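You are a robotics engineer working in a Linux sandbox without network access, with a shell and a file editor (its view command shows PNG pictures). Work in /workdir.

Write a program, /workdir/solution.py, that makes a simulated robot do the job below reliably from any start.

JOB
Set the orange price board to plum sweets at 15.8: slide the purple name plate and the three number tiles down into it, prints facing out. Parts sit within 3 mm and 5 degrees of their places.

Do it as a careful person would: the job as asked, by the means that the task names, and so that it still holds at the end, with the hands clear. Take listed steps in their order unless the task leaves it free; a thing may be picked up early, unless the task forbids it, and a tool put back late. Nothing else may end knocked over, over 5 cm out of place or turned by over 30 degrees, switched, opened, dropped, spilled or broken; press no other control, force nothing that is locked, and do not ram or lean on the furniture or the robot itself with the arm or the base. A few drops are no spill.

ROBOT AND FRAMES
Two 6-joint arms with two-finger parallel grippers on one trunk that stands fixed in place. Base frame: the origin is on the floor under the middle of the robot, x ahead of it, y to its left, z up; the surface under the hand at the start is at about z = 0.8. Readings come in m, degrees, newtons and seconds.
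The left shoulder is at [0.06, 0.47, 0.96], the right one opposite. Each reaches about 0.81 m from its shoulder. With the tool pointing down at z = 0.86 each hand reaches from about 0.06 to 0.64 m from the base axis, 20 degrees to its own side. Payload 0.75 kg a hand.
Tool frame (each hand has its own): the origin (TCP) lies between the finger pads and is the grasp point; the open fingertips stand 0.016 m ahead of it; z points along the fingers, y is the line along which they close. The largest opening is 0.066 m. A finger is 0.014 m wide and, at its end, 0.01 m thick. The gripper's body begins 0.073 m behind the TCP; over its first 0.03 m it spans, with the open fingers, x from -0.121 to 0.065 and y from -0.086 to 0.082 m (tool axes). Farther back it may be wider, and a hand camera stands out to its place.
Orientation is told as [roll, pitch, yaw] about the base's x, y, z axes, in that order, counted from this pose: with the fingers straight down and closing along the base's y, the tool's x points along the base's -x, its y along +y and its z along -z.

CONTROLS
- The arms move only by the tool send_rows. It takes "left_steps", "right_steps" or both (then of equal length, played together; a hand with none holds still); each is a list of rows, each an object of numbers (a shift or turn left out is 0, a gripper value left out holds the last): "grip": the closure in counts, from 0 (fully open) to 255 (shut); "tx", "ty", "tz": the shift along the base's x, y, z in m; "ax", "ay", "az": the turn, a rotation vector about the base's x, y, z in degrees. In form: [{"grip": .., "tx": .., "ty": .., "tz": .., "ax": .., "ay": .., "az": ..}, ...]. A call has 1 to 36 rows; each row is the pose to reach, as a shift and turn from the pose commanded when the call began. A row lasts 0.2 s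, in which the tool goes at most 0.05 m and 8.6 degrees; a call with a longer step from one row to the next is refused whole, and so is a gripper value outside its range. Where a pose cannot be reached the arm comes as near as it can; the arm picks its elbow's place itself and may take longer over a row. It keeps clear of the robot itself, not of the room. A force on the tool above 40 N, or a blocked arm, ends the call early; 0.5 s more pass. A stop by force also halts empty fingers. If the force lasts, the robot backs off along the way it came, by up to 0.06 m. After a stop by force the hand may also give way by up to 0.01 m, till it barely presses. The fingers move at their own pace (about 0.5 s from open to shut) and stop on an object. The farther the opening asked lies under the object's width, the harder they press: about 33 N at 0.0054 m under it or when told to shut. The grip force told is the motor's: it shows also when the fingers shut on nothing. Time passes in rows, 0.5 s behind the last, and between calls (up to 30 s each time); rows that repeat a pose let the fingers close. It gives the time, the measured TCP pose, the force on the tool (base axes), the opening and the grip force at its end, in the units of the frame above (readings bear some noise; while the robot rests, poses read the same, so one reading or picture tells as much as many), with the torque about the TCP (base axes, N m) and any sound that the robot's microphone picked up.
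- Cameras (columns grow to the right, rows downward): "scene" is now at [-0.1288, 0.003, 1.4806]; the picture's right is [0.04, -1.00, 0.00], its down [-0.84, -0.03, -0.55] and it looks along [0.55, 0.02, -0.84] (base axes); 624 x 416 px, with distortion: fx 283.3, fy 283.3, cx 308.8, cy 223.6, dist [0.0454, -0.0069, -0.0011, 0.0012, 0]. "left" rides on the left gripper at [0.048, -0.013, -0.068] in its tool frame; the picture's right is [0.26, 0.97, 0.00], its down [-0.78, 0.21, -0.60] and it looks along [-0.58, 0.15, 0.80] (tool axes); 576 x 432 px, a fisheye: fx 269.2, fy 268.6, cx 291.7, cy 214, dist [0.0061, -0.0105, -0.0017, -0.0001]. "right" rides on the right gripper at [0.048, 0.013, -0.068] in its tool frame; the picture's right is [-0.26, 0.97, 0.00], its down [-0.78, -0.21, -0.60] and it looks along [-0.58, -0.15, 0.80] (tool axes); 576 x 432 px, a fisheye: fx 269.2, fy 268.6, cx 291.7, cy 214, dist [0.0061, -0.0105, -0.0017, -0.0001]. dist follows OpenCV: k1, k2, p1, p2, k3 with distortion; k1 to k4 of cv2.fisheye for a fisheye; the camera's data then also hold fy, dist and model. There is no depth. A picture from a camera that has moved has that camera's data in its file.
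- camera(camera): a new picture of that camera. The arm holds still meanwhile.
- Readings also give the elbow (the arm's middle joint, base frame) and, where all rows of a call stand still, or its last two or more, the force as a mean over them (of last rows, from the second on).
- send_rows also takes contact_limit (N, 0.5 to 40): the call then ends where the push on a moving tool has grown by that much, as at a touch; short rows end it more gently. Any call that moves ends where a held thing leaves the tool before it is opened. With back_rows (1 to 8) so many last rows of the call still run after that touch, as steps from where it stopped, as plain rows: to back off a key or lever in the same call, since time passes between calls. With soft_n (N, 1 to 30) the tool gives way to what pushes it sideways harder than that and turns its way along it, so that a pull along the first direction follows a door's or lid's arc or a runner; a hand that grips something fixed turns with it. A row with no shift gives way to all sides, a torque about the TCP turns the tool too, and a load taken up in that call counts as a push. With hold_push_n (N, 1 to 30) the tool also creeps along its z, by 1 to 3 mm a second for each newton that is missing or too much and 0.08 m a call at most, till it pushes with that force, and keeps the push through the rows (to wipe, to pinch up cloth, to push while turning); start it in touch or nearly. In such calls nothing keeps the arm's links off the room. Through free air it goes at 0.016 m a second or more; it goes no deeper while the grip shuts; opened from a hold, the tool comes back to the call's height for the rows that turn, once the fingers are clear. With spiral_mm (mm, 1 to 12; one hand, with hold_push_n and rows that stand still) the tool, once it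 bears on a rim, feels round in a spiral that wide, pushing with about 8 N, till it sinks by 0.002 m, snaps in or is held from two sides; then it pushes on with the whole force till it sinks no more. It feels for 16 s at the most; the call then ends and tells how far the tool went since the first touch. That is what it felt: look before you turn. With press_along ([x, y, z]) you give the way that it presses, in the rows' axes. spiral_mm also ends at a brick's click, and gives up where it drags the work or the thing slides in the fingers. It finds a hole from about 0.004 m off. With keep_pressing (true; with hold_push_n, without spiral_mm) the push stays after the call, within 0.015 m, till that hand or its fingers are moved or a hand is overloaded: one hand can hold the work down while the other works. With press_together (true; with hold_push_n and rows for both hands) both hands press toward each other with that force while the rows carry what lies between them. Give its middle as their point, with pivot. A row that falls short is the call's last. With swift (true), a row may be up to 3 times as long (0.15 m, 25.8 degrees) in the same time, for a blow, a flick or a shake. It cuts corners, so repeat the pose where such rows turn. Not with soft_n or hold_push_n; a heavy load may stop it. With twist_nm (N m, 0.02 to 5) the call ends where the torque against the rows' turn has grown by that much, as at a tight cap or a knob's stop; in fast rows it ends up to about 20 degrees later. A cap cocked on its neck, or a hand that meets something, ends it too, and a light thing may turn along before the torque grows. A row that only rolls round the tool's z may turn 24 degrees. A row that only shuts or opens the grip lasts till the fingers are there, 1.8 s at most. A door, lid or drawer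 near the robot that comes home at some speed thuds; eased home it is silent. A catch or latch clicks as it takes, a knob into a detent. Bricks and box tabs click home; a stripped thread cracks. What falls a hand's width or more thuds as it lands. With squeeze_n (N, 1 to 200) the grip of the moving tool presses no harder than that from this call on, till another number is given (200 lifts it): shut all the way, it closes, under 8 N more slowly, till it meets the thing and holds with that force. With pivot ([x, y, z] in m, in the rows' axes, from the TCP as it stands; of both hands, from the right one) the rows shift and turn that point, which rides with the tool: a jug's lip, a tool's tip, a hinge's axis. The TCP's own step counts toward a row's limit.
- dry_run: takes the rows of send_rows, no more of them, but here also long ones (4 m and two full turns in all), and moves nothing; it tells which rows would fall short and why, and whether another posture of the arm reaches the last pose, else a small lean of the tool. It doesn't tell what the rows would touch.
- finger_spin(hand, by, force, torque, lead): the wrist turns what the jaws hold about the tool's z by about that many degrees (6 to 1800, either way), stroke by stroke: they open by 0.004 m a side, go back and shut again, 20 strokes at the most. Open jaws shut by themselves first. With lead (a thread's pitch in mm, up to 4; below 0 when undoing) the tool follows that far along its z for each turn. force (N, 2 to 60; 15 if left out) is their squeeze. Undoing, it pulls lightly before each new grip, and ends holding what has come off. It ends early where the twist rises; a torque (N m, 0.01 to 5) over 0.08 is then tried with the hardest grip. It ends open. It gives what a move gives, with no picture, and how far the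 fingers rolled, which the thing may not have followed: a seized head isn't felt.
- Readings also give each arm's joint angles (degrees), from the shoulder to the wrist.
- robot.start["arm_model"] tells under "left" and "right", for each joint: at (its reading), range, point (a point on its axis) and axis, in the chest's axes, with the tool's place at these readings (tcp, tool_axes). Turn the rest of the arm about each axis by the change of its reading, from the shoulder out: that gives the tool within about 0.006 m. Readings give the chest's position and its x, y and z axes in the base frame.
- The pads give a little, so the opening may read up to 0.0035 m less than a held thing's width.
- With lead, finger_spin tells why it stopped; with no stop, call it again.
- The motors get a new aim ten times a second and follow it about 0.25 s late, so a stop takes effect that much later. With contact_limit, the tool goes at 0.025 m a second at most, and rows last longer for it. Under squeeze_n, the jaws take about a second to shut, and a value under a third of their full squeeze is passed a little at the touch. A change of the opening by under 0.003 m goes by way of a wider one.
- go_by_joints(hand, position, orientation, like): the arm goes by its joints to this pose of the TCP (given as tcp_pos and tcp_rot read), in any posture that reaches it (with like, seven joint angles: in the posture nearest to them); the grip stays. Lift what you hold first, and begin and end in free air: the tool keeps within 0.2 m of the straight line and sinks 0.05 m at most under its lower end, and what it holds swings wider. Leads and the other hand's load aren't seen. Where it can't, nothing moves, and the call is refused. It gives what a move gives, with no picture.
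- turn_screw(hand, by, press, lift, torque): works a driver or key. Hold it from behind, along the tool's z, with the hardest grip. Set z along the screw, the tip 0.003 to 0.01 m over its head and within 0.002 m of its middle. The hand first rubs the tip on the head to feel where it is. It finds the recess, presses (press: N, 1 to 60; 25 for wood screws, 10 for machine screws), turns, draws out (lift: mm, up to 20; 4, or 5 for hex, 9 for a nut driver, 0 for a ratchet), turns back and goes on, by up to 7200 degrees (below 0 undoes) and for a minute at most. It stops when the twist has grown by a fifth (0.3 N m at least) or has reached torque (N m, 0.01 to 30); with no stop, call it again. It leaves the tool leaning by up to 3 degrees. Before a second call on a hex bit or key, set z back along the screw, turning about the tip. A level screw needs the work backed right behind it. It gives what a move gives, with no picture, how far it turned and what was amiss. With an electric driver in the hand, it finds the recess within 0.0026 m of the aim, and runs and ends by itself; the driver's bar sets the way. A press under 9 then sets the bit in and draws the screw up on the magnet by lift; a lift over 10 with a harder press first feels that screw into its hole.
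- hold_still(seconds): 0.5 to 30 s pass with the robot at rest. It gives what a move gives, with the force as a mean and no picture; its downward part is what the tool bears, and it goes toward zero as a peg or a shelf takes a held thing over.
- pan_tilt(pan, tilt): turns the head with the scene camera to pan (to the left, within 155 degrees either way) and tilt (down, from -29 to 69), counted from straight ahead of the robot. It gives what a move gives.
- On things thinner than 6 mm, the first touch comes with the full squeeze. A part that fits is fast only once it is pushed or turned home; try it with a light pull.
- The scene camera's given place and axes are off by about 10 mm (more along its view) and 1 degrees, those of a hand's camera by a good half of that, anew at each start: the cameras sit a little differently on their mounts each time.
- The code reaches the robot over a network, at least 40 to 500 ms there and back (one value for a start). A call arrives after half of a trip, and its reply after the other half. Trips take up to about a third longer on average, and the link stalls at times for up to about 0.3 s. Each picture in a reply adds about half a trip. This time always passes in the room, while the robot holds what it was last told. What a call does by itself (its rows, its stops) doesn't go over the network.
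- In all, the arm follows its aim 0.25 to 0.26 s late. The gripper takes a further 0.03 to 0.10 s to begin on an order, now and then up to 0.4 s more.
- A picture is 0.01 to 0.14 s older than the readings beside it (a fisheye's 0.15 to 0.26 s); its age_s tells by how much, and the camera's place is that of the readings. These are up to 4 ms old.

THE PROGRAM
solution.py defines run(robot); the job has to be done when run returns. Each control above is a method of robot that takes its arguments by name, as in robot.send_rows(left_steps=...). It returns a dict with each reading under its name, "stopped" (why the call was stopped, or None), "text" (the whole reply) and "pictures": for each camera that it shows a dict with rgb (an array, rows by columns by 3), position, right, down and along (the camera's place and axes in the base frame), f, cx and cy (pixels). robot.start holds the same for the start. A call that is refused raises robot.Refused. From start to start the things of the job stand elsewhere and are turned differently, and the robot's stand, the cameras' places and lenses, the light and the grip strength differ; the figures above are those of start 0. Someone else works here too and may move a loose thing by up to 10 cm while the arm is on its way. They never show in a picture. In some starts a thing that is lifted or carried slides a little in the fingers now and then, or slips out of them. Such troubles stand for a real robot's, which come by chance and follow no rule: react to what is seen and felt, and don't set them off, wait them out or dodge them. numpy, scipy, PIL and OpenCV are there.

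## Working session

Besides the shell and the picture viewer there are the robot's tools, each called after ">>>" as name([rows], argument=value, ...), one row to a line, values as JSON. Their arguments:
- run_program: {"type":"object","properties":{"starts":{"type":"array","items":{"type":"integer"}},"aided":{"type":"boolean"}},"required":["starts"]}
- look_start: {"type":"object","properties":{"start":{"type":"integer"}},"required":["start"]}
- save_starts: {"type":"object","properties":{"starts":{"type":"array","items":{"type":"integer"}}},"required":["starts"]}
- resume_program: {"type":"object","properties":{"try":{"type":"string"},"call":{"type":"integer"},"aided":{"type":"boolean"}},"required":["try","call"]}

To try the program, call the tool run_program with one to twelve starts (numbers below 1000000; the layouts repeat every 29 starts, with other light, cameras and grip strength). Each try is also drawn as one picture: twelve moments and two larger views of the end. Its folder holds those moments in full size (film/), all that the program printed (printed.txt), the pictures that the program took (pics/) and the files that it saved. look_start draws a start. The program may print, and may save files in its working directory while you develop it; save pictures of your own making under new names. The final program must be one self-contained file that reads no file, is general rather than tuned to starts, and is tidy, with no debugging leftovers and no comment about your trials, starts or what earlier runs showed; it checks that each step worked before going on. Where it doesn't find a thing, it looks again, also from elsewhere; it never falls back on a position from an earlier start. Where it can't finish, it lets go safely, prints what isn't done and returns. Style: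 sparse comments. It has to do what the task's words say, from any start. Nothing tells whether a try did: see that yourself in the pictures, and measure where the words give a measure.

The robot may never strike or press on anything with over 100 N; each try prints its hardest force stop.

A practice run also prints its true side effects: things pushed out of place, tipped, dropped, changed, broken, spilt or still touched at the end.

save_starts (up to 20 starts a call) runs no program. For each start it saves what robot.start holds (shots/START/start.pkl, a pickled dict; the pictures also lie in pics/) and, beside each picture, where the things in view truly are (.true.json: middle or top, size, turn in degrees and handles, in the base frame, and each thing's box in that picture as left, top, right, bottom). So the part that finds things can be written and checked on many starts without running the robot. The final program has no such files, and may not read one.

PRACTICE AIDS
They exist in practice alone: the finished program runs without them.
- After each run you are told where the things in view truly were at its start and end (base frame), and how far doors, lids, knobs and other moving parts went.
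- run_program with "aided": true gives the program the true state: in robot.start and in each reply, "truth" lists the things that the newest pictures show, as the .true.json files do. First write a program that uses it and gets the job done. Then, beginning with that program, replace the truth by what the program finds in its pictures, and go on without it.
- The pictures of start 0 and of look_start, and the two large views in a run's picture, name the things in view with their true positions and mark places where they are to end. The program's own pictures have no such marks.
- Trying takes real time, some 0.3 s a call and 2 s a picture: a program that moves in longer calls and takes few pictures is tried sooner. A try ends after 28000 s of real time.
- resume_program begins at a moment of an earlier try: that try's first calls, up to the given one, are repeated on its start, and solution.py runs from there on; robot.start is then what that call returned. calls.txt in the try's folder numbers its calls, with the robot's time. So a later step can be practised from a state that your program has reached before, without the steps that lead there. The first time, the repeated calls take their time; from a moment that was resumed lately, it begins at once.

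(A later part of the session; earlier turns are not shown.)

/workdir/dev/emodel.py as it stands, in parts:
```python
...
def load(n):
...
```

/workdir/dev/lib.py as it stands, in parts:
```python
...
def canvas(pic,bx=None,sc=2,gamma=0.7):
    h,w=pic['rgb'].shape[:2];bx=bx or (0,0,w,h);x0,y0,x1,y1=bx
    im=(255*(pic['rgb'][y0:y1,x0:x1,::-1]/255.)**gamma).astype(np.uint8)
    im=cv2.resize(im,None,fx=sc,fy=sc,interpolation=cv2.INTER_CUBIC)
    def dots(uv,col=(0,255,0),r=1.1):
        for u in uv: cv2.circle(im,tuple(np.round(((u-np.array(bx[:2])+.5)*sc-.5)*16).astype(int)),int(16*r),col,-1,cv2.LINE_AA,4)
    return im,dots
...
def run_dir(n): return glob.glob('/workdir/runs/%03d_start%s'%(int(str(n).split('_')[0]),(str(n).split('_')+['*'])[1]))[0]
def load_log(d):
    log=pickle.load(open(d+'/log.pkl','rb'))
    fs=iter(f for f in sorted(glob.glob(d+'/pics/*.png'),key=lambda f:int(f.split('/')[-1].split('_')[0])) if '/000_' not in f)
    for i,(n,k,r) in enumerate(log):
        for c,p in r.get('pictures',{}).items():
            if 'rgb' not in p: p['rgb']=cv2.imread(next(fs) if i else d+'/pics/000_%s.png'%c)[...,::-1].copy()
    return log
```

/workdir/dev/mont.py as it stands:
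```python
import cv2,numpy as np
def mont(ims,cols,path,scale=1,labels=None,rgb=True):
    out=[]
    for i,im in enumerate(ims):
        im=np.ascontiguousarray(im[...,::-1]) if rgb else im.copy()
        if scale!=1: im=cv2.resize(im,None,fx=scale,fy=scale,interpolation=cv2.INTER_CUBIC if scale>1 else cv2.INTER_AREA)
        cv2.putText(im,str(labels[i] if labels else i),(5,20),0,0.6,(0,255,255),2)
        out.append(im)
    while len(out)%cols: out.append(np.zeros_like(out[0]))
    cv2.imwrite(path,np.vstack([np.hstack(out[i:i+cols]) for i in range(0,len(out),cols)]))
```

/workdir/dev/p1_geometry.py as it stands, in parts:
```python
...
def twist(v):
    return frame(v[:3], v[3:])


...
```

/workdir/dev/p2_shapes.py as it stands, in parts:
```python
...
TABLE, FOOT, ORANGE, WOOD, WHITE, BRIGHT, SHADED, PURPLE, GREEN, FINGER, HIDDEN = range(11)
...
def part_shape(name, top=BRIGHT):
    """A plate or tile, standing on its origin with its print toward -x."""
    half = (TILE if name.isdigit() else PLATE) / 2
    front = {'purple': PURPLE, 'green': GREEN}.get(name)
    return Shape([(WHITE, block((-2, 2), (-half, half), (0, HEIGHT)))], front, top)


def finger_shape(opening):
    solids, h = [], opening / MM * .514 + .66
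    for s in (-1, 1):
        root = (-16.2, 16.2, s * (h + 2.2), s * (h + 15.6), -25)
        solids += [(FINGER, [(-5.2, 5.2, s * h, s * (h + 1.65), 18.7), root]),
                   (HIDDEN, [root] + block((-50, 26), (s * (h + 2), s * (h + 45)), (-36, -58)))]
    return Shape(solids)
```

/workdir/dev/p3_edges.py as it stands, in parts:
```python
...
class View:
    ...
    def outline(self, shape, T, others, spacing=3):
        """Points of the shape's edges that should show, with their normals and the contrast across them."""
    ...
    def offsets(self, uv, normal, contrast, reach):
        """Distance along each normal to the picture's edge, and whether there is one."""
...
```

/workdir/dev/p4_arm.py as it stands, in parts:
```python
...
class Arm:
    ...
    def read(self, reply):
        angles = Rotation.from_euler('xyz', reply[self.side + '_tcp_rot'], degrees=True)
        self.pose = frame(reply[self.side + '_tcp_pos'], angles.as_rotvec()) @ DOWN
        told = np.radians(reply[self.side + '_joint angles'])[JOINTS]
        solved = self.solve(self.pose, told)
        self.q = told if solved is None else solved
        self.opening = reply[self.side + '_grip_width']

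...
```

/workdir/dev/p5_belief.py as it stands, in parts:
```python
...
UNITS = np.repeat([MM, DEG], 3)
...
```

```bash
cd /workdir; cat runs/019_start239/dbg.txt | cut -c1-230
```

```text
4 go [366.0 260.0 1020.0] miss [-3.1 1.8 -10.2 0.9 1.4 0.1] F [1.0 0.5 3.2] w 66.2
5 FIT fingers ok q 1.00 - n 142 v [-1.1 0.5 4.8 -0.7 0.5 -0.1] chi 1.5 sd [0.1 0.1 0.3 0.3 0.3 0.2] pose [0.7 -2.9 87.9 30.9 25.0 -72.3] 
5 FIT board ok q 0.93 - n 257 v [-3.2 0.1 -0.6 -2.3 0.8 -2.5] chi 1.7 sd [0.5 0.5 1.0 0.8 0.5 0.5] pose [444.6 255.1 800.0 -0.0 -0.0 7.3] E [0.4 0.1 -0.1 -1.7 0.9 0.2][0.2 0.5 0.4 0.5 -0.0 0.0]
0 READ {} 1:0.65/0.65 2:0.54/0.00 3:0.56/0.00 5:0.48/0.00 8:0.52/0.00
5 FIT board ok q 0.94 - n 257 v [0.4 0.0 -0.2 -0.4 0.0 -0.3] chi 0.9 sd [0.4 0.4 0.7 0.6 0.3 0.4] pose [445.9 260.8 800.0 -0.0 0.0 7.4] E [-0.1 0.1 -0.1 -1.8 1.2 0.1][0.0 0.6 0.6 0.7 0.0 0.0]
7 go [254.0 156.0 1020.0] miss [-1.0 2.7 -0.0 0.5 -0.3 -0.1] F [-1.7 5.6 -2.5] w 66.2
8 FIT fingers ok q 0.98 - n 128 v [-0.0 -0.1 -0.0 -0.1 0.1 -0.1] chi 0.7 sd [0.1 0.1 0.2 0.2 0.2 0.2] pose [0.7 -2.9 87.8 31.0 25.1 -72.3] 
8 FIT holder ok q 0.99 - n 130 v [12.7 7.4 1.6 0.2 -0.4 -0.7] chi 1.2 sd [0.5 2.5 1.1 0.7 0.7 0.4] pose [342.5 154.5 800.0 0.0 0.0 7.3] E [0.0 0.1 -0.1 -1.5 0.9 0.1][-0.8 0.9 0.0 0.9 -0.1 0.0]
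0 READ {'purple': -70, 'green': 195, '1': 1, '2': -143, '3': 59, '5': -201, '8': 116} 1:0.95/0.95 2:0.95/0.95 3:0.94/0.94 5:0.93/0.93 8:0.92/0.92
8 FIT purple ok q 1.00 - n 36 v [-0.2 1.9 0.2 -0.3 -3.4 -0.1] chi 1.1 sd [0.7 0.8 1.3 0.6 0.4 0.4] pose [-0.0 -69.5 5.0 -0.0 -3.3 0.0] 
8 FIT green NO q 0.64 - n 54 v [0.5 -3.4 -1.1 -0.2 -3.5 -0.2] chi 1.4 sd [1.2 1.2 2.3 0.6 0.6 0.4] pose [0.0 195.5 5.0 0.0 0.0 0.0] 
8 FIT 1 ok q 0.85 - n 54 v [0.1 0.6 -0.2 -0.1 3.3 -0.1] chi 1.0 sd [0.7 0.5 1.1 0.5 0.6 0.4] pose [0.0 1.7 5.0 -0.0 3.1 -0.0] 
8 FIT 2 ok q 0.73 - n 37 v [0.2 -2.5 -0.3 0.1 3.1 0.1] chi 1.0 sd [0.8 0.9 1.5 0.5 0.7 0.4] pose [0.0 -145.6 5.0 -0.0 3.0 0.0] 
8 FIT 3 ok q 0.81 - n 52 v [0.1 0.4 0.0 -0.1 3.0 -0.0] chi 0.9 sd [0.7 0.5 1.1 0.4 0.6 0.4] pose [0.0 59.8 5.0 -0.0 3.0 -0.0] 
8 FIT 5 ok q 0.67 - n 36 v [0.1 -3.3 -0.2 0.1 2.9 0.1] chi 1.1 sd [0.9 1.3 1.6 0.4 0.8 0.4] pose [0.0 -204.5 5.0 -0.0 2.9 0.0] 
8 FIT 8 ok q 0.82 - n 50 v [0.1 1.6 -0.1 -0.0 2.9 -0.1] chi 0.9 sd [0.8 0.7 1.3 0.4 0.6 0.4] pose [0.0 117.9 5.0 0.0 2.8 -0.0] 
8 FIT holder ok q 0.99 - n 162 v [-0.1 0.1 0.0 -0.0 0.1 -0.0] chi 0.4 sd [0.3 1.3 0.6 0.4 0.6 0.2] pose [343.9 157.6 800.0 -0.0 0.0 7.1] E [0.1 0.1 -0.1 -1.6 1.3 0.1][-1.0 1.2 -0.3 0.9 0.3 -0.0]
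9 go [352.2 90.4 990.0] miss [1.4 -0.1 -1.3 -0.1 0.1 0.3] F [-5.5 6.7 -3.1] w 66.2
10 go [352.2 90.4 935.0] miss [0.0 -1.3 0.4 -0.1 -0.1 -0.1] F [1.1 -1.3 3.4] w 66.2
11 FIT holder ok q 0.98 - n 140 v [-12.7 -5.5 1.0 -0.2 1.5 -0.8] chi 1.9 sd [0.3 2.6 1.3 0.7 1.3 0.1] pose [342.9 154.9 800.0 -0.0 0.0 6.5] E [-0.2 0.3 -0.2 -1.8 0.4 -0.5][-4.9 -2.6 -0.1 1.9 -0.4 0.3]
11 FIT purple ok q 0.67 (0.67) n 102 v [0.0 -3.5 0.0 0.8 0.6 0.0] chi 1.5 sd [0.3 0.8 0.8 0.4 0.2 0.2] pose [0.0 -69.9 5.0 -0.0 -3.5 0.1] 
12 go [350.5 85.0 888.0] miss [0.9 0.1 -0.4 -0.1 -0.2 -0.0] F [0.9 -0.6 2.9] w 66.2
13 FIT holder ok q 1.00 - n 175 v [-1.2 0.6 0.0 0.1 -0.3 0.1] chi 1.4 sd [0.2 1.3 0.6 0.3 0.5 0.1] pose [342.1 152.4 800.0 -0.0 0.0 6.1] E [-0.5 0.3 -0.3 -1.4 0.3 -1.1][-7.1 0.1 -0.4 2.1 0.0 0.0]
13 FIT purple ok q 0.89 - n 142 v [-0.0 0.7 -0.1 -0.1 -0.1 0.0] chi 1.2 sd [0.2 0.6 0.4 0.3 0.2 0.1] pose [0.0 -70.2 5.0 0.0 -3.1 0.1] 
14 go [349.1 85.3 884.0] miss [0.5 1.5 -0.9 0.3 0.2 -0.0] F [4.8 -5.7 -0.5] w 66.2
15 go [349.1 85.3 880.0] miss [0.5 -0.1 -1.2 -0.1 0.1 -0.0] F [1.7 -1.5 3.5] w 66.2
17 go [349.2 85.8 898.7] miss [0.5 0.2 -2.6 0.3 0.1 -0.1] F [0.2 1.6 -4.3] w 2.8
18 go [349.9 85.6 985.0] miss [0.9 -0.1 -1.4 0.3 0.0 0.2] F [1.0 -0.1 -3.3] w 2.8
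19 go [413.1 331.3 983.7] miss [-1.0 -0.3 1.8 0.1 0.1 -0.4] F [4.8 -3.9 0.3] w 2.8
20 FIT purple ok q 0.81 SLID0.67 n 116 v [-1.4 -0.4 4.0 -1.0 0.2 -0.1] chi 1.6 sd [0.2 0.7 2.0 0.6 0.2 0.4] pose [1.1 1.0 69.8 -7.0 -0.2 0.1] 
20 FIT board ok q 1.00 - n 188 v [9.9 4.7 -1.2 -0.0 0.3 -0.3] chi 2.6 sd [0.3 0.6 1.1 0.6 0.2 0.2] pose [448.9 259.3 800.0 -0.0 0.0 5.3] E [-0.7 0.1 -0.2 -1.6 0.3 -2.1][-1.8 7.6 -0.9 1.9 -0.0 -0.1]
21 go [443.0 335.4 979.8] miss [0.5 0.5 -1.4 -0.2 -0.0 -0.2] F [-7.4 1.6 -1.8] w 2.8
22 go [443.0 335.4 961.8] miss [0.1 0.6 -2.0 0.3 -0.0 -0.1] F [1.5 -0.9 2.1] w 2.8
23 FIT purple ok q 0.86 (0.85) n 134 v [-0.0 -0.1 1.7 -0.5 -0.2 -0.1] chi 1.1 sd [0.1 0.5 1.2 0.4 0.2 0.3] pose [1.4 0.5 68.0 -6.5 -0.0 0.2] 
23 FIT board ok q 0.88 - n 160 v [-0.3 -1.3 0.2 -0.1 -0.1 -0.1] chi 1.4 sd [0.2 0.8 1.0 0.5 0.2 0.1] pose [449.8 259.1 800.0 -0.0 0.0 4.9] E [-0.9 0.1 -0.2 -1.5 0.3 -2.6][-1.8 6.6 -1.0 1.7 -0.2 -0.0]
24 go [444.7 334.8 946.0] miss [0.5 -1.0 -0.2 -0.1 0.1 0.2] F [0.3 -0.6 2.0] w 2.8
25 FIT purple ok q 0.85 (0.88) n 112 v [-0.1 0.0 0.6 -0.2 -0.0 -0.0] chi 0.6 sd [0.1 0.4 0.9 0.3 0.1 0.2] pose [1.5 0.3 67.4 -6.4 -0.0 0.2] 
25 FIT board ok q 0.96 - n 137 v [-0.3 -0.8 -0.1 -0.0 -0.1 -0.0] chi 1.3 sd [0.2 0.5 0.8 0.4 0.2 0.1] pose [450.2 258.8 800.0 -0.0 0.0 4.6] E [-0.9 0.1 -0.3 -1.5 0.3 -2.9][-1.8 5.9 -1.2 1.5 -0.3 -0.0]
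26 go [445.6 334.3 941.4] miss [0.4 0.1 -0.6 -0.2 -0.1 0.2] F [4.8 -1.5 1.1] w 2.8
27 go [445.6 334.3 938.4] miss [-0.2 -0.4 -0.5 -0.1 -0.1 0.1] F [-0.6 -0.4 1.9] w 2.8
28 go [445.6 334.3 935.9] miss [-0.7 -0.6 -1.0 -0.0 0.2 -0.0] F [-2.8 1.4 0.5] w 2.8
29 go [445.6 334.3 932.4] miss [-0.6 0.5 0.5 0.2 0.1 -0.0] F [-0.4 -1.1 2.2] w 2.8
30 go [445.6 334.3 929.4] miss [-0.7 0.2 0.5 0.3 0.3 -0.0] F [-0.3 0.4 2.2] w 2.8
31 go [445.6 334.3 925.4] miss [-0.9 0.0 0.3 -0.0 0.1 0.0] F [0.8 -0.9 3.1] w 2.8
32 go [445.6 334.3 919.4] miss [-0.9 0.5 1.0 0.1 0.2 0.1] F [0.1 -0.1 2.9] w 2.8
33 go [445.6 334.3 911.4] miss [-1.0 0.7 1.4 0.2 0.2 0.2] F [1.0 -0.5 3.1] w 2.8
34 go [445.6 334.3 903.4] miss [-1.1 1.0 1.4 0.2 0.3 0.2] F [-0.5 0.6 3.2] w 2.8
35 go [445.6 334.3 895.4] miss [-1.2 1.0 2.2 0.1 0.2 0.2] F [-1.0 0.9 5.5] w 2.8
36 go [445.6 334.3 884.4] miss [-1.1 1.3 4.5 0.0 0.2 0.2] F [-3.3 2.1 9.1] w 2.8
38 go [445.5 335.4 919.3] miss [0.4 -0.0 1.7 -0.1 -0.3 0.3] F [-0.9 -0.3 -4.5] w 24.6
40 go [416.4 332.9 952.5] miss [-0.6 -0.0 2.7 0.0 -0.2 0.6] F [6.5 -1.1 -0.2] w 65.9
41 FIT board ok q 0.92 - n 296 v [-0.0 -0.1 0.5 -0.3 0.1 0.0] chi 0.7 sd [0.2 0.5 0.5 0.2 0.2 0.1] pose [450.4 259.1 800.0 -0.0 0.0 4.5] E [-1.0 0.1 -0.3 -1.5 0.2 -2.9][-1.2 5.8 -1.3 1.5 -0.6 -0.1]
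41 FIT purple ok q 0.87 - n 110 v [-0.1 0.3 -0.2 -0.2 -0.4 0.1] chi 0.8 sd [0.4 0.6 1.0 0.4 0.4 0.2] pose [-0.0 75.4 13.8 -0.2 -0.4 0.1] 
42 go [345.9 155.4 990.0] miss [1.8 -0.1 -0.6 0.2 -0.3 0.2] F [-4.4 5.9 -2.5] w 65.9
43 go [345.9 155.4 935.0] miss [-1.0 0.7 0.6 -0.2 0.2 -0.1] F [0.5 -0.3 2.6] w 65.9
44 FIT holder ok q 1.00 - n 193 v [0.8 -0.1 1.7 -0.0 -0.1 0.0] chi 0.7 sd [0.2 2.2 0.7 0.3 0.6 0.1] pose [346.2 151.8 800.0 0.0 0.0 4.4] E [-1.0 0.1 -0.3 -1.5 0.3 -3.0][-1.4 6.2 -3.0 1.4 -0.6 -0.1]
44 FIT 1 ok q 0.97 - n 78 v [-0.0 -0.9 -0.3 -0.0 -0.1 0.1] chi 0.7 sd [0.3 0.6 0.7 0.3 0.2 0.3] pose [-0.0 1.5 5.0 -0.0 3.5 0.1] 
45 go [345.9 155.4 888.0] miss [-0.9 -0.8 -0.8 -0.2 0.0 -0.3] F [0.2 0.3 1.4] w 65.9
46 FIT holder ok q 1.00 - n 147 v [0.0 -0.0 0.1 0.1 0.0 0.0] chi 0.3 sd [0.1 1.3 0.6 0.2 0.4 0.1] pose [346.4 151.9 800.0 0.0 0.0 4.4] E [-1.0 0.1 -0.3 -1.6 0.2 -2.9][-2.2 5.9 -2.7 1.3 -0.5 -0.2]
46 FIT 1 ok q 0.98 - n 87 v [-0.0 -0.1 -0.2 -0.0 0.2 0.1] chi 0.9 sd [0.2 0.5 0.5 0.2 0.2 0.2] pose [-0.0 1.5 5.0 -0.0 3.5 0.2] 
47 go [346.1 155.4 884.0] miss [0.2 -1.0 0.4 -0.1 -0.1 -0.1] F [-5.0 3.2 0.2] w 65.9
48 go [346.1 155.4 880.0] miss [-0.2 -0.0 0.2 -0.1 0.0 -0.0] F [1.2 -2.2 2.4] w 65.9
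50 go [346.4 156.5 900.4] miss [-0.2 0.0 -1.5 0.3 0.3 0.1] F [0.3 0.7 -4.5] w 2.8
51 go [346.5 156.2 985.0] miss [0.6 0.9 1.2 0.2 0.0 0.5] F [-1.8 2.0 -3.4] w 2.8
52 go [424.3 272.3 985.2] miss [0.7 0.4 0.3 0.4 0.3 0.3] F [-7.3 2.7 -2.8] w 2.8
53 FIT 1 ok q 0.83 (0.84) n 76 v [-1.1 -0.7 0.2 -0.2 0.6 -0.4] chi 1.0 sd [0.2 0.8 1.0 0.5 0.2 0.4] pose [0.3 2.4 75.0 -7.8 -0.6 0.3] 
53 FIT board ok q 0.99 - n 177 v [-4.4 1.0 -0.8 0.0 0.5 -0.1] chi 1.3 sd [0.2 0.8 0.8 0.5 0.2 0.1] pose [449.8 260.0 800.0 -0.0 0.0 4.2] E [-1.0 0.0 -0.2 -1.7 0.2 -3.1][-1.2 3.5 -1.7 1.8 -0.4 -0.2]
54 go [448.9 275.3 984.9] miss [0.4 0.3 -0.3 0.0 -0.2 0.0] F [-7.0 2.3 -3.1] w 2.8
55 go [448.9 275.2 966.9] miss [-1.9 -1.2 0.9 -0.5 -0.2 -0.5] F [0.7 -1.4 2.0] w 2.8
56 FIT 1 ok q 0.81 (0.79) n 68 v [-0.1 -0.1 0.0 -0.1 0.0 -0.1] chi 0.6 sd [0.2 0.7 1.0 0.5 0.2 0.4] pose [0.3 2.5 75.0 -7.7 -0.6 0.4] 
56 FIT board ok q 0.98 - n 174 v [-0.3 -0.4 -0.4 -0.1 -0.1 0.0] chi 1.0 sd [0.1 0.6 0.6 0.4 0.2 0.1] pose [449.7 259.9 800.0 -0.0 0.0 4.1] E [-1.0 -0.0 -0.1 -1.6 0.2 -3.2][-1.2 3.0 -1.5 1.7 -0.5 -0.2]
57 go [448.9 275.2 952.9] miss [0.2 0.7 0.0 0.1 0.0 -0.0] F [1.1 -1.1 1.8] w 2.8
58 FIT 1 ok q 0.83 (0.87) n 78 v [0.0 -0.1 -0.1 -0.0 -0.0 -0.0] chi 0.3 sd [0.1 0.6 1.0 0.4 0.2 0.3] pose [0.3 2.5 75.0 -7.7 -0.6 0.4] 
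58 FIT board ok q 0.96 - n 201 v [0.2 -0.2 -0.1 -0.0 -0.1 -0.0] chi 0.6 sd [0.1 0.5 0.5 0.3 0.2 0.1] pose [449.7 259.9 800.0 -0.0 0.0 4.1] E [-1.0 -0.0 -0.1 -1.6 0.1 -3.2][-1.1 3.0 -1.2 1.6 -0.6 -0.2]
59 go [448.9 275.3 949.0] miss [0.1 0.9 0.8 0.1 0.1 0.0] F [1.7 0.1 2.3] w 2.8
60 go [448.9 275.3 946.0] miss [0.0 0.9 0.1 0.2 0.1 0.1] F [1.2 -1.2 3.2] w 2.8
61 go [448.9 275.3 943.5] miss [0.6 0.6 0.0 0.2 0.1 0.1] F [0.4 0.4 3.0] w 2.8
62 go [448.9 275.2 940.0] miss [0.3 0.4 0.9 -0.0 -0.0 -0.1] F [3.6 -0.8 1.4] w 2.8
63 go [448.9 275.2 937.0] miss [-0.6 -0.4 -0.4 0.1 0.1 -0.1] F [0.2 0.5 2.0] w 2.8
64 go [448.9 275.2 933.0] miss [-0.4 -0.5 0.5 0.1 0.1 -0.2] F [0.3 -1.6 3.3] w 2.8
65 go [448.9 275.2 927.0] miss [-0.7 -0.4 -1.6 -0.0 -0.0 -0.1] F [1.6 -0.9 2.0] w 2.8
66 go [448.9 275.2 919.0] miss [-0.6 -0.8 0.0 -0.2 -0.1 -0.2] F [-0.2 -1.1 2.0] w 2.8
67 go [448.9 275.2 911.0] miss [-1.0 -0.1 -0.8 -0.1 0.0 0.0] F [-1.0 0.8 3.2] w 2.8
68 go [448.9 275.2 903.0] miss [-0.7 -0.0 0.2 0.0 0.0 0.1] F [0.3 0.0 3.1] w 2.8
69 go [448.9 275.2 892.0] miss [-0.9 -0.0 -0.1 -0.0 0.0 0.2] F [0.8 -0.4 2.5] w 2.8
70 go [448.9 275.2 889.0] miss [-0.8 -0.7 0.7 -0.1 0.1 -0.3] F [-5.9 2.2 4.2] w 2.8
71 go [448.9 275.2 886.0] miss [-0.4 -0.7 3.5 -0.1 0.0 -0.1] F [0.7 1.3 11.2] w 2.8
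72 go [448.9 275.2 883.0] miss [-0.1 -0.8 6.4 -0.2 -0.1 -0.0] F [-2.8 2.4 16.2] w 2.8
74 go [449.2 274.7 918.0] miss [0.2 0.3 -2.3 0.1 0.1 -0.1] F [-0.4 0.4 -3.0] w 24.8
76 go [419.7 272.5 946.4] miss [0.7 -1.0 -0.5 -0.3 -0.3 -0.1] F [6.8 -2.8 -0.2] w 65.6
77 FIT board ok q 0.98 - n 289 v [0.1 0.4 -0.2 0.0 0.0 0.1] chi 0.7 sd [0.1 0.4 0.4 0.2 0.2 0.1] pose [450.1 259.9 800.0 -0.0 0.0 4.0] E [-1.0 0.0 -0.1 -1.7 0.1 -3.3][-0.7 3.0 -1.0 1.6 -0.5 -0.3]
77 FIT 1 ok q 1.00 - n 64 v [-0.0 0.2 -0.4 -0.2 -0.3 0.0] chi 0.7 sd [0.4 0.5 1.0 0.4 0.4 0.3] pose [-0.0 12.9 13.6 -0.1 -0.3 0.0] 
78 go [362.3 -50.2 990.0] miss [-1.3 -0.5 -3.0 0.3 0.3 0.0] F [-5.1 8.0 -1.4] w 65.6
79 go [362.3 -50.2 935.0] miss [-1.2 2.4 -6.5 0.4 0.4 -0.2] F [8.5 -13.9 0.9] w 65.6
80 FIT holder ok q 0.95 - n 60 v [-6.9 2.2 2.4 0.2 0.6 -0.3] chi 1.6 sd [1.1 0.7 3.5 1.0 1.0 0.3] pose [348.4 152.7 800.0 0.0 0.0 3.7] E [-1.1 -0.0 -0.0 -1.7 0.1 -3.5][0.7 -2.1 -3.0 2.1 -0.3 -0.3]
80 FIT 5 ok q 0.95 - n 65 v [0.0 0.2 -0.1 -0.2 0.1 0.1] chi 0.5 sd [0.3 0.9 1.0 0.5 0.3 0.3] pose [0.0 -204.5 5.0 0.0 3.2 0.1] 
81 go [361.3 -49.5 888.0] miss [1.1 1.5 -2.7 0.1 0.1 0.4] F [4.2 -7.3 1.5] w 65.6
82 FIT holder ok q 1.00 - n 74 v [-0.7 0.3 0.1 -0.1 -0.3 0.0] chi 1.0 sd [0.6 0.5 2.0 0.5 0.5 0.2] pose [348.2 152.1 800.0 0.0 0.0 3.7] E [-1.1 -0.0 -0.0 -1.7 0.1 -3.6][1.9 -2.7 -3.7 1.9 -0.6 -0.4]
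82 FIT 5 ok q 0.96 - n 89 v [0.0 -0.2 -0.2 0.1 0.1 0.2] chi 1.0 sd [0.3 0.7 0.5 0.4 0.2 0.2] pose [0.0 -204.7 5.0 0.0 3.5 0.2] 
83 go [361.2 -50.2 884.0] miss [-0.4 0.8 0.7 0.2 -0.0 -0.2] F [3.9 -5.1 -1.0] w 65.6
84 go [361.2 -50.2 880.0] miss [0.3 -0.3 4.0 -0.0 -0.2 -0.1] F [0.0 0.6 1.1] w 65.6
86 go [361.7 -51.2 903.9] miss [0.7 0.7 0.2 -0.1 -0.3 0.1] F [-0.9 1.1 -3.8] w 2.8
87 go [362.0 -50.5 985.0] miss [0.4 -1.6 5.7 -0.7 -0.3 0.3] F [-7.9 12.3 -3.2] w 2.8
88 go [427.6 225.3 989.0] miss [1.3 -1.8 5.6 -0.6 -0.8 0.3] F [6.1 -4.3 0.2] w 2.8
89 FIT 5 ok q 0.66 (0.69) n 90 v [-1.0 1.4 -0.8 0.1 0.5 0.1] chi 1.3 sd [0.2 1.2 1.0 0.7 0.2 0.4] pose [0.4 0.5 79.8 -14.1 -0.4 -0.2] 
89 FIT board ok q 0.91 - n 188 v [4.7 -1.2 -1.1 -0.1 -0.2 -0.0] chi 1.1 sd [0.3 0.7 1.1 0.5 0.2 0.2] pose [450.5 259.8 800.0 -0.0 0.0 3.6] E [-1.1 -0.1 0.0 -1.7 0.0 -3.7][1.1 1.2 -1.8 1.7 -0.6 -0.4]
90 go [453.1 225.8 989.8] miss [-0.5 0.7 0.2 0.1 -0.0 -0.1] F [-8.2 2.3 -2.6] w 2.8
91 go [453.1 225.8 971.8] miss [-0.1 -0.6 0.6 -0.0 0.1 -0.4] F [0.9 -0.5 1.8] w 2.8
92 FIT 5 ok q 0.88 (0.89) n 91 v [0.0 -0.6 -0.1 -0.3 0.0 -0.1] chi 0.5 sd [0.1 0.9 1.0 0.5 0.2 0.3] pose [0.4 0.6 79.9 -13.8 -0.5 -0.1] 
92 FIT board ok q 0.95 - n 176 v [-0.4 -0.5 0.1 0.1 -0.1 0.1] chi 0.8 sd [0.2 0.5 0.8 0.4 0.2 0.1] pose [450.5 259.7 800.0 -0.0 0.0 3.6] E [-1.1 -0.1 0.0 -1.7 0.0 -3.7][0.4 0.8 -1.8 1.6 -0.5 -0.4]
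93 go [453.0 225.8 957.9] miss [0.9 0.5 0.6 -0.1 -0.1 0.1] F [1.7 -0.4 2.4] w 2.8
94 FIT 5 ok q 0.89 - n 90 v [0.0 -0.3 -0.1 -0.1 0.0 -0.1] chi 0.4 sd [0.1 0.7 0.9 0.4 0.1 0.2] pose [0.3 0.8 80.0 -13.7 -0.5 -0.0] 
94 FIT board ok q 0.98 - n 180 v [-0.2 -0.1 -0.2 -0.0 -0.1 0.0] chi 0.8 sd [0.1 0.4 0.6 0.3 0.2 0.1] pose [450.5 259.8 800.0 -0.0 0.0 3.6] E [-1.1 -0.1 0.0 -1.7 0.1 -3.8][0.4 0.4 -1.8 1.5 -0.5 -0.4]
95 go [452.9 226.0 954.0] miss [0.8 0.7 0.5 0.4 -0.0 0.0] F [0.7 0.2 3.3] w 2.8
96 go [452.9 226.0 951.0] miss [0.4 -0.5 0.4 -0.0 -0.1 -0.1] F [3.0 -2.1 1.4] w 2.8
97 go [452.9 226.0 948.5] miss [0.1 -0.1 -1.2 0.1 0.1 0.0] F [-0.3 -0.6 2.1] w 2.8
98 go [452.9 226.0 945.0] miss [-0.4 -0.3 0.3 0.0 0.1 0.1] F [1.2 -0.9 2.2] w 2.8
99 go [452.9 226.0 942.0] miss [-1.2 0.2 -0.5 0.1 0.3 0.1] F [-0.3 -0.1 0.7] w 2.8
100 go [452.9 226.0 938.0] miss [-0.6 0.1 0.6 0.0 0.1 0.1] F [1.2 -1.1 2.5] w 2.8
101 go [452.9 226.0 932.0] miss [-1.0 -0.1 0.3 0.0 0.2 -0.1] F [0.9 -0.6 2.8] w 2.8
102 go [452.9 226.0 924.0] miss [-0.6 -0.2 0.2 0.1 0.2 0.1] F [1.0 0.5 2.6] w 2.8
103 go [452.9 226.0 916.0] miss [-1.1 0.2 -0.4 0.0 0.2 -0.2] F [2.1 -2.0 1.6] w 2.8
104 go [452.9 226.0 908.0] miss [-0.3 0.1 0.6 -0.0 0.2 0.0] F [0.7 -0.7 3.0] w 2.8
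105 go [452.9 225.9 897.0] miss [-1.2 0.3 0.2 -0.0 0.2 -0.1] F [-0.1 -0.1 1.8] w 2.8
106 go [452.9 225.9 894.0] miss [-0.5 -0.1 1.4 -0.1 -0.0 -0.1] F [2.4 -0.9 8.7] w 2.8
107 go [452.9 225.9 891.0] miss [-0.4 -0.1 4.4 -0.1 -0.0 -0.1] F [-1.6 2.3 9.5] w 2.8
109 go [453.0 226.5 925.4] miss [-0.3 1.1 -3.0 0.3 0.0 -0.1] F [-0.5 1.5 -4.8] w 24.8
111 go [423.3 225.0 955.0] miss [0.6 0.9 -0.4 -0.0 -0.1 0.1] F [8.0 -3.9 -0.2] w 65.9
112 FIT board ok q 0.95 - n 222 v [0.4 0.7 -0.3 0.0 -0.1 0.0] chi 1.3 sd [0.2 0.4 0.5 0.3 0.2 0.1] pose [451.0 259.7 800.0 -0.0 0.0 3.4] E [-1.1 -0.0 -0.0 -1.7 0.0 -3.9][1.2 0.9 -1.5 1.4 -0.4 -0.5]
112 FIT 5 ok q 0.97 - n 73 v [0.0 0.1 -0.1 -0.2 -0.3 0.1] chi 0.6 sd [0.3 0.6 1.1 0.4 0.2 0.3] pose [0.0 -34.7 13.9 -0.1 -0.2 0.1] 
113 go [342.0 270.5 990.0] miss [-0.4 -0.6 2.2 -0.1 -0.3 0.0] F [5.5 -2.7 0.6] w 65.9
114 go [342.0 270.5 935.0] miss [-0.1 -0.7 -0.5 -0.0 0.3 0.0] F [1.4 -0.5 3.1] w 65.9
115 FIT holder ok q 0.81 - n 220 v [7.6 -0.1 1.2 -0.0 -0.3 0.0] chi 2.4 sd [0.2 2.0 0.7 0.2 0.4 0.1] pose [350.5 153.4 800.1 -0.0 0.0 2.6] E [-1.3 -0.4 0.3 -1.8 0.1 -4.6][1.6 2.9 -2.9 1.0 -0.4 -0.6]
115 FIT 8 ok q 0.96 - n 57 v [0.1 -0.1 -0.3 -0.0 0.2 0.1] chi 0.7 sd [0.3 0.5 0.7 0.3 0.2 0.3] pose [0.0 116.9 5.0 -0.0 3.5 0.1] 
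116 go [345.1 272.3 888.0] miss [-0.4 0.2 0.1 0.1 0.2 0.0] F [0.5 -1.1 3.0] w 65.9
117 FIT holder ok q 0.99 - n 188 v [0.8 -0.1 0.8 -0.0 0.0 0.0] chi 1.3 sd [0.2 1.2 0.5 0.2 0.4 0.1] pose [350.9 153.5 800.1 -0.0 0.0 2.6] E [-1.3 -0.3 0.4 -1.8 0.1 -4.6][1.8 3.6 -3.0 1.1 -0.5 -0.6]
117 FIT 8 ok q 0.91 - n 66 v [-0.1 -0.8 0.0 0.0 0.1 0.1] chi 1.2 sd [0.2 0.5 0.4 0.2 0.2 0.2] pose [-0.0 116.9 5.0 -0.0 3.4 0.1] 
118 go [345.6 271.8 884.0] miss [0.2 0.2 0.4 -0.2 -0.5 0.1] F [1.2 -0.5 3.0] w 65.9
119 go [345.6 271.8 880.0] miss [0.7 0.2 -0.5 -0.0 -0.3 -0.2] F [-3.2 2.5 0.9] w 65.9
121 go [346.0 271.9 900.2] miss [0.1 0.7 -0.1 0.2 0.2 -0.0] F [0.0 -0.2 -4.3] w 2.7
122 go [346.4 272.4 985.0] miss [0.1 -0.1 -0.2 -0.0 -0.0 0.0] F [-1.0 -0.3 -4.0] w 2.7
123 go [428.7 171.3 984.4] miss [-0.3 1.4 -3.0 0.5 0.0 0.0] F [-7.7 5.7 -2.8] w 2.7
124 FIT 8 ok q 0.67 (0.65) n 69 v [-0.5 -1.1 -0.1 -0.6 0.3 0.6] chi 1.0 sd [0.2 0.6 1.0 0.4 0.2 0.6] pose [0.1 2.4 74.6 -7.4 -0.3 -0.6] 
124 FIT board ok q 0.94 - n 151 v [-2.9 1.6 -0.9 0.1 0.3 -0.1] chi 1.2 sd [0.3 0.4 1.0 0.4 0.2 0.2] pose [449.6 260.8 799.9 -0.0 0.0 2.5] E [-1.3 -0.4 0.5 -1.9 -0.1 -4.7][2.6 1.8 -1.9 1.4 -0.3 -0.6]
125 go [453.6 173.1 984.5] miss [-0.4 -0.9 -0.1 -0.0 0.4 -0.1] F [-7.2 4.8 -3.2] w 2.7
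126 go [453.6 173.1 966.5] miss [-0.1 -0.7 1.8 -0.2 0.1 -0.2] F [2.5 -2.4 2.6] w 2.7
127 FIT 8 ok q 0.68 (0.68) n 78 v [0.0 -0.0 -0.0 -0.0 0.0 0.2] chi 0.4 sd [0.2 0.5 1.0 0.4 0.2 0.5] pose [0.1 2.4 74.6 -7.4 -0.3 -0.8] 
127 FIT board ok q 0.99 - n 149 v [-0.1 -0.3 -0.4 -0.1 -0.1 -0.0] chi 0.9 sd [0.3 0.3 0.8 0.4 0.2 0.2] pose [449.6 260.7 799.9 -0.0 0.0 2.4] E [-1.3 -0.4 0.5 -1.8 -0.1 -4.7][2.7 1.4 -1.7 1.3 -0.4 -0.6]
128 go [453.4 173.0 952.5] miss [0.3 -0.3 0.2 -0.3 -0.1 -0.1] F [0.6 -0.2 2.7] w 2.7
129 FIT 8 ok q 0.63 (0.62) n 68 v [0.0 -0.0 -0.0 -0.0 0.0 0.0] chi 0.3 sd [0.2 0.4 1.0 0.3 0.2 0.4] pose [0.0 2.4 74.6 -7.4 -0.3 -0.8] 
129 FIT board ok q 0.99 - n 161 v [0.0 -0.2 -0.0 -0.1 -0.1 0.0] chi 0.7 sd [0.2 0.3 0.6 0.3 0.2 0.1] pose [449.6 260.6 799.9 -0.0 0.0 2.4] E [-1.3 -0.4 0.5 -1.8 -0.1 -4.7][2.6 1.3 -1.6 1.2 -0.5 -0.6]
130 go [453.4 172.9 948.6] miss [0.5 0.1 0.6 -0.1 -0.1 -0.1] F [0.5 0.4 2.3] w 2.7
131 go [453.4 172.9 945.6] miss [-0.0 0.2 0.2 0.0 0.2 0.0] F [0.9 -1.1 2.7] w 2.7
132 go [453.4 172.9 943.1] miss [-0.4 0.6 -0.0 0.0 0.2 0.1] F [3.4 -1.8 1.3] w 2.7
133 go [453.4 172.9 939.6] miss [-0.0 -0.3 -0.7 -0.2 -0.2 0.1] F [1.5 -1.2 2.3] w 2.7
134 go [453.4 172.9 936.6] miss [-0.0 -0.9 -1.1 0.1 0.2 0.1] F [-1.1 -0.1 1.4] w 2.7
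135 go [453.4 172.9 932.6] miss [-0.2 -0.5 -1.6 0.0 -0.0 0.1] F [5.2 -4.1 0.5] w 2.7
136 go [453.4 172.9 926.6] miss [-0.7 0.2 -3.7 -0.0 0.2 0.3] F [-3.9 1.9 0.2] w 2.7
137 go [453.4 172.9 918.6] miss [-0.9 0.1 -0.8 0.0 0.4 0.3] F [-0.2 0.4 1.2] w 2.7
138 go [453.4 172.9 910.6] miss [-1.1 0.3 -0.2 0.1 0.2 0.0] F [0.1 -1.2 3.3] w 2.7
139 go [453.4 172.9 902.6] miss [-0.6 -0.2 -0.1 0.1 0.3 0.2] F [0.2 -0.5 2.6] w 2.7
140 go [453.4 172.9 891.6] miss [-0.7 -0.5 -0.7 -0.1 0.1 0.4] F [0.6 -1.5 2.6] w 2.7
141 go [453.4 172.9 888.6] miss [-0.4 -0.4 1.4 -0.0 0.0 0.2] F [-0.6 0.2 7.1] w 2.7
142 go [453.4 172.9 885.6] miss [-0.3 -0.6 4.4 -0.1 -0.0 0.2] F [-0.3 1.2 9.7] w 2.7
144 go [453.1 173.3 920.3] miss [0.4 1.2 -4.4 0.4 0.2 0.3] F [0.1 0.6 -3.7] w 24.8
146 go [423.4 172.4 947.3] miss [-0.9 -1.1 -2.8 0.2 0.1 0.0] F [8.0 -5.1 0.4] w 65.4
147 FIT board ok q 0.97 - n 180 v [0.0 0.4 -0.2 -0.1 0.0 0.0] chi 0.6 sd [0.2 0.3 0.6 0.3 0.2 0.1] pose [449.9 260.6 799.9 -0.0 0.0 2.4] E [-1.3 -0.3 0.5 -1.8 -0.2 -4.8][3.2 1.4 -1.5 1.1 -0.5 -0.6]
147 FIT 8 ok q 1.00 - n 48 v [-0.0 0.1 -0.6 -0.0 -0.2 -0.1] chi 0.6 sd [0.4 0.5 1.2 0.4 0.4 0.3] pose [-0.0 -90.2 13.4 -0.0 -0.2 -0.0] 
148 go [422.8 170.5 985.0] miss [0.1 -0.6 -1.5 0.0 0.2 0.1] F [-0.9 0.5 -3.4] w 65.4
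149 go [390.0 258.2 1019.9] miss [-1.1 1.1 3.2 -0.2 -0.2 0.2] F [5.1 -4.1 1.0] w 65.4
150 FIT fingers ok q 0.99 - n 142 v [0.1 -0.0 -0.1 -0.0 0.0 0.0] chi 1.5 sd [0.1 0.1 0.2 0.2 0.2 0.1] pose [0.6 -2.9 87.7 30.9 25.0 -72.3] 
150 FIT board ok q 0.80 - n 134 v [3.2 -0.2 -1.5 -0.1 0.3 0.5] chi 0.6 sd [0.5 0.4 1.1 0.7 0.6 0.3] pose [453.9 264.2 800.0 -0.0 0.0 2.4] E [-1.3 -0.3 0.4 -1.9 -0.1 -4.7][2.9 1.3 -0.2 1.2 -0.3 -0.7]
0 READ {'purple': 76, '1': 10, '5': -35, '8': -88} 1:0.92/0.92 2:0.65/0.00 3:0.72/0.55 5:0.89/0.89 8:0.89/0.89
150 FIT purple ok q 1.00 - n 29 v [0.1 -0.1 -1.4 0.0 0.0 -0.0] chi 0.5 sd [0.7 0.6 1.7 0.7 0.7 0.4] pose [0.0 75.2 12.8 0.1 0.0 -0.0] 
150 FIT 1 ok q 1.00 - n 37 v [0.0 -0.2 0.3 0.2 -0.1 0.1] chi 0.4 sd [0.6 0.5 1.3 0.5 0.4 0.4] pose [0.0 12.6 14.2 0.1 -0.0 0.0] 
150 FIT 5 ok q 0.98 - n 44 v [-0.0 0.1 0.1 -0.1 -0.1 -0.0] chi 0.3 sd [0.5 0.5 1.2 0.5 0.4 0.4] pose [-0.0 -34.7 14.0 -0.1 -0.1 -0.0] 
150 FIT 8 ok q 0.96 - n 27 v [0.1 -0.1 -0.5 0.1 0.1 0.0] chi 0.2 sd [0.6 0.6 1.5 0.5 0.6 0.4] pose [0.0 -90.3 13.6 0.0 0.1 0.0] 
150 FIT board ok q 0.87 - n 197 v [-0.1 0.1 0.2 -0.1 0.0 -0.0] chi 0.5 sd [0.3 0.2 0.6 0.3 0.3 0.2] pose [453.9 264.1 800.0 -0.0 0.0 2.4] E [-1.3 -0.3 0.4 -1.9 -0.1 -4.8][3.0 1.3 -0.2 1.2 -0.3 -0.7]
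```

```bash
cd /workdir; cat > /tmp/pp.py <<'E'
exec(open('/workdir/dev/lib.py').read())
ims=[]
for rn,i in (('19_239',20),('16_15',None),('16_19',None),('19_200',None)):
    d=run_dir(rn);log=load_log(d);A=pickle.load(open(d+'/all.pkl','rb'))
    a=next(a for a in A if a['name']=='purple' and a['opening']<.006 and a['k']==0)
    pic=log[a['i']][2]['pictures']['left'];view=View(pic)
    shape=part_shape('purple',SHADED)
    others=[(finger_shape(a['opening']),T) for o,p,T in a['scene'] if o=='fingers']
    im,dots=canvas(pic,(130,60,400,300),3.6,.8)
    ims.append(im.copy())
    X,uv,n,c=view.outline(shape,a['T']@twist(a['v']),others)
    dd,found=view.offsets(uv,n,c,2)
    dots(uv[found&(abs(dd)<1)],(0,255,0));dots(uv[~(found&(abs(dd)<1))],(0,0,255))
    ims.append(im);print(rn,a['i'],a['share'],a['v']/UNITS)
mont(ims[:4],2,'/tmp/m1.png',rgb=False)
mont(ims[4:],2,'/tmp/m2.png',rgb=False)
E
python3 /tmp/pp.py
```

```text
19_239 20 0.6694915254237288 [-1.14 -0.63  0.33 -0.17  0.43 -0.07]Traceback (most recent call last):
  File "/tmp/pp.py", line 4, in <module>
    d=run_dir(rn);log=load_log(d);A=pickle.load(open(d+'/all.pkl','rb'))
                                                ~~~~^^^^^^^^^^^^^^^^^^^
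FileNotFoundError: [Errno 2] No such file or directory: '/workdir/runs/016_start15/all.pkl'
```

```bash
cd /workdir; sed -i "s/(('19_239',20),('16_15',None),('16_19',None),('19_200',None))/(('19_239',20),('19_200',None),('19_14',None))/" /tmp/pp.py; python3 /tmp/pp.py; ls /tmp/all*.pkl
```

```text
19_239 20 0.6694915254237288 [-1.14 -0.63  0.33 -0.17  0.43 -0.07]
19_200 20 0.7757009345794392 [-1.61 -0.11 -0.25 -0.51  0.71 -0.49]
19_14 20 0.6451612903225806 [-0.76  1.25  1.12  0.66  0.34  0.17]ls: cannot access '/tmp/all*.pkl': No such file or directory
```

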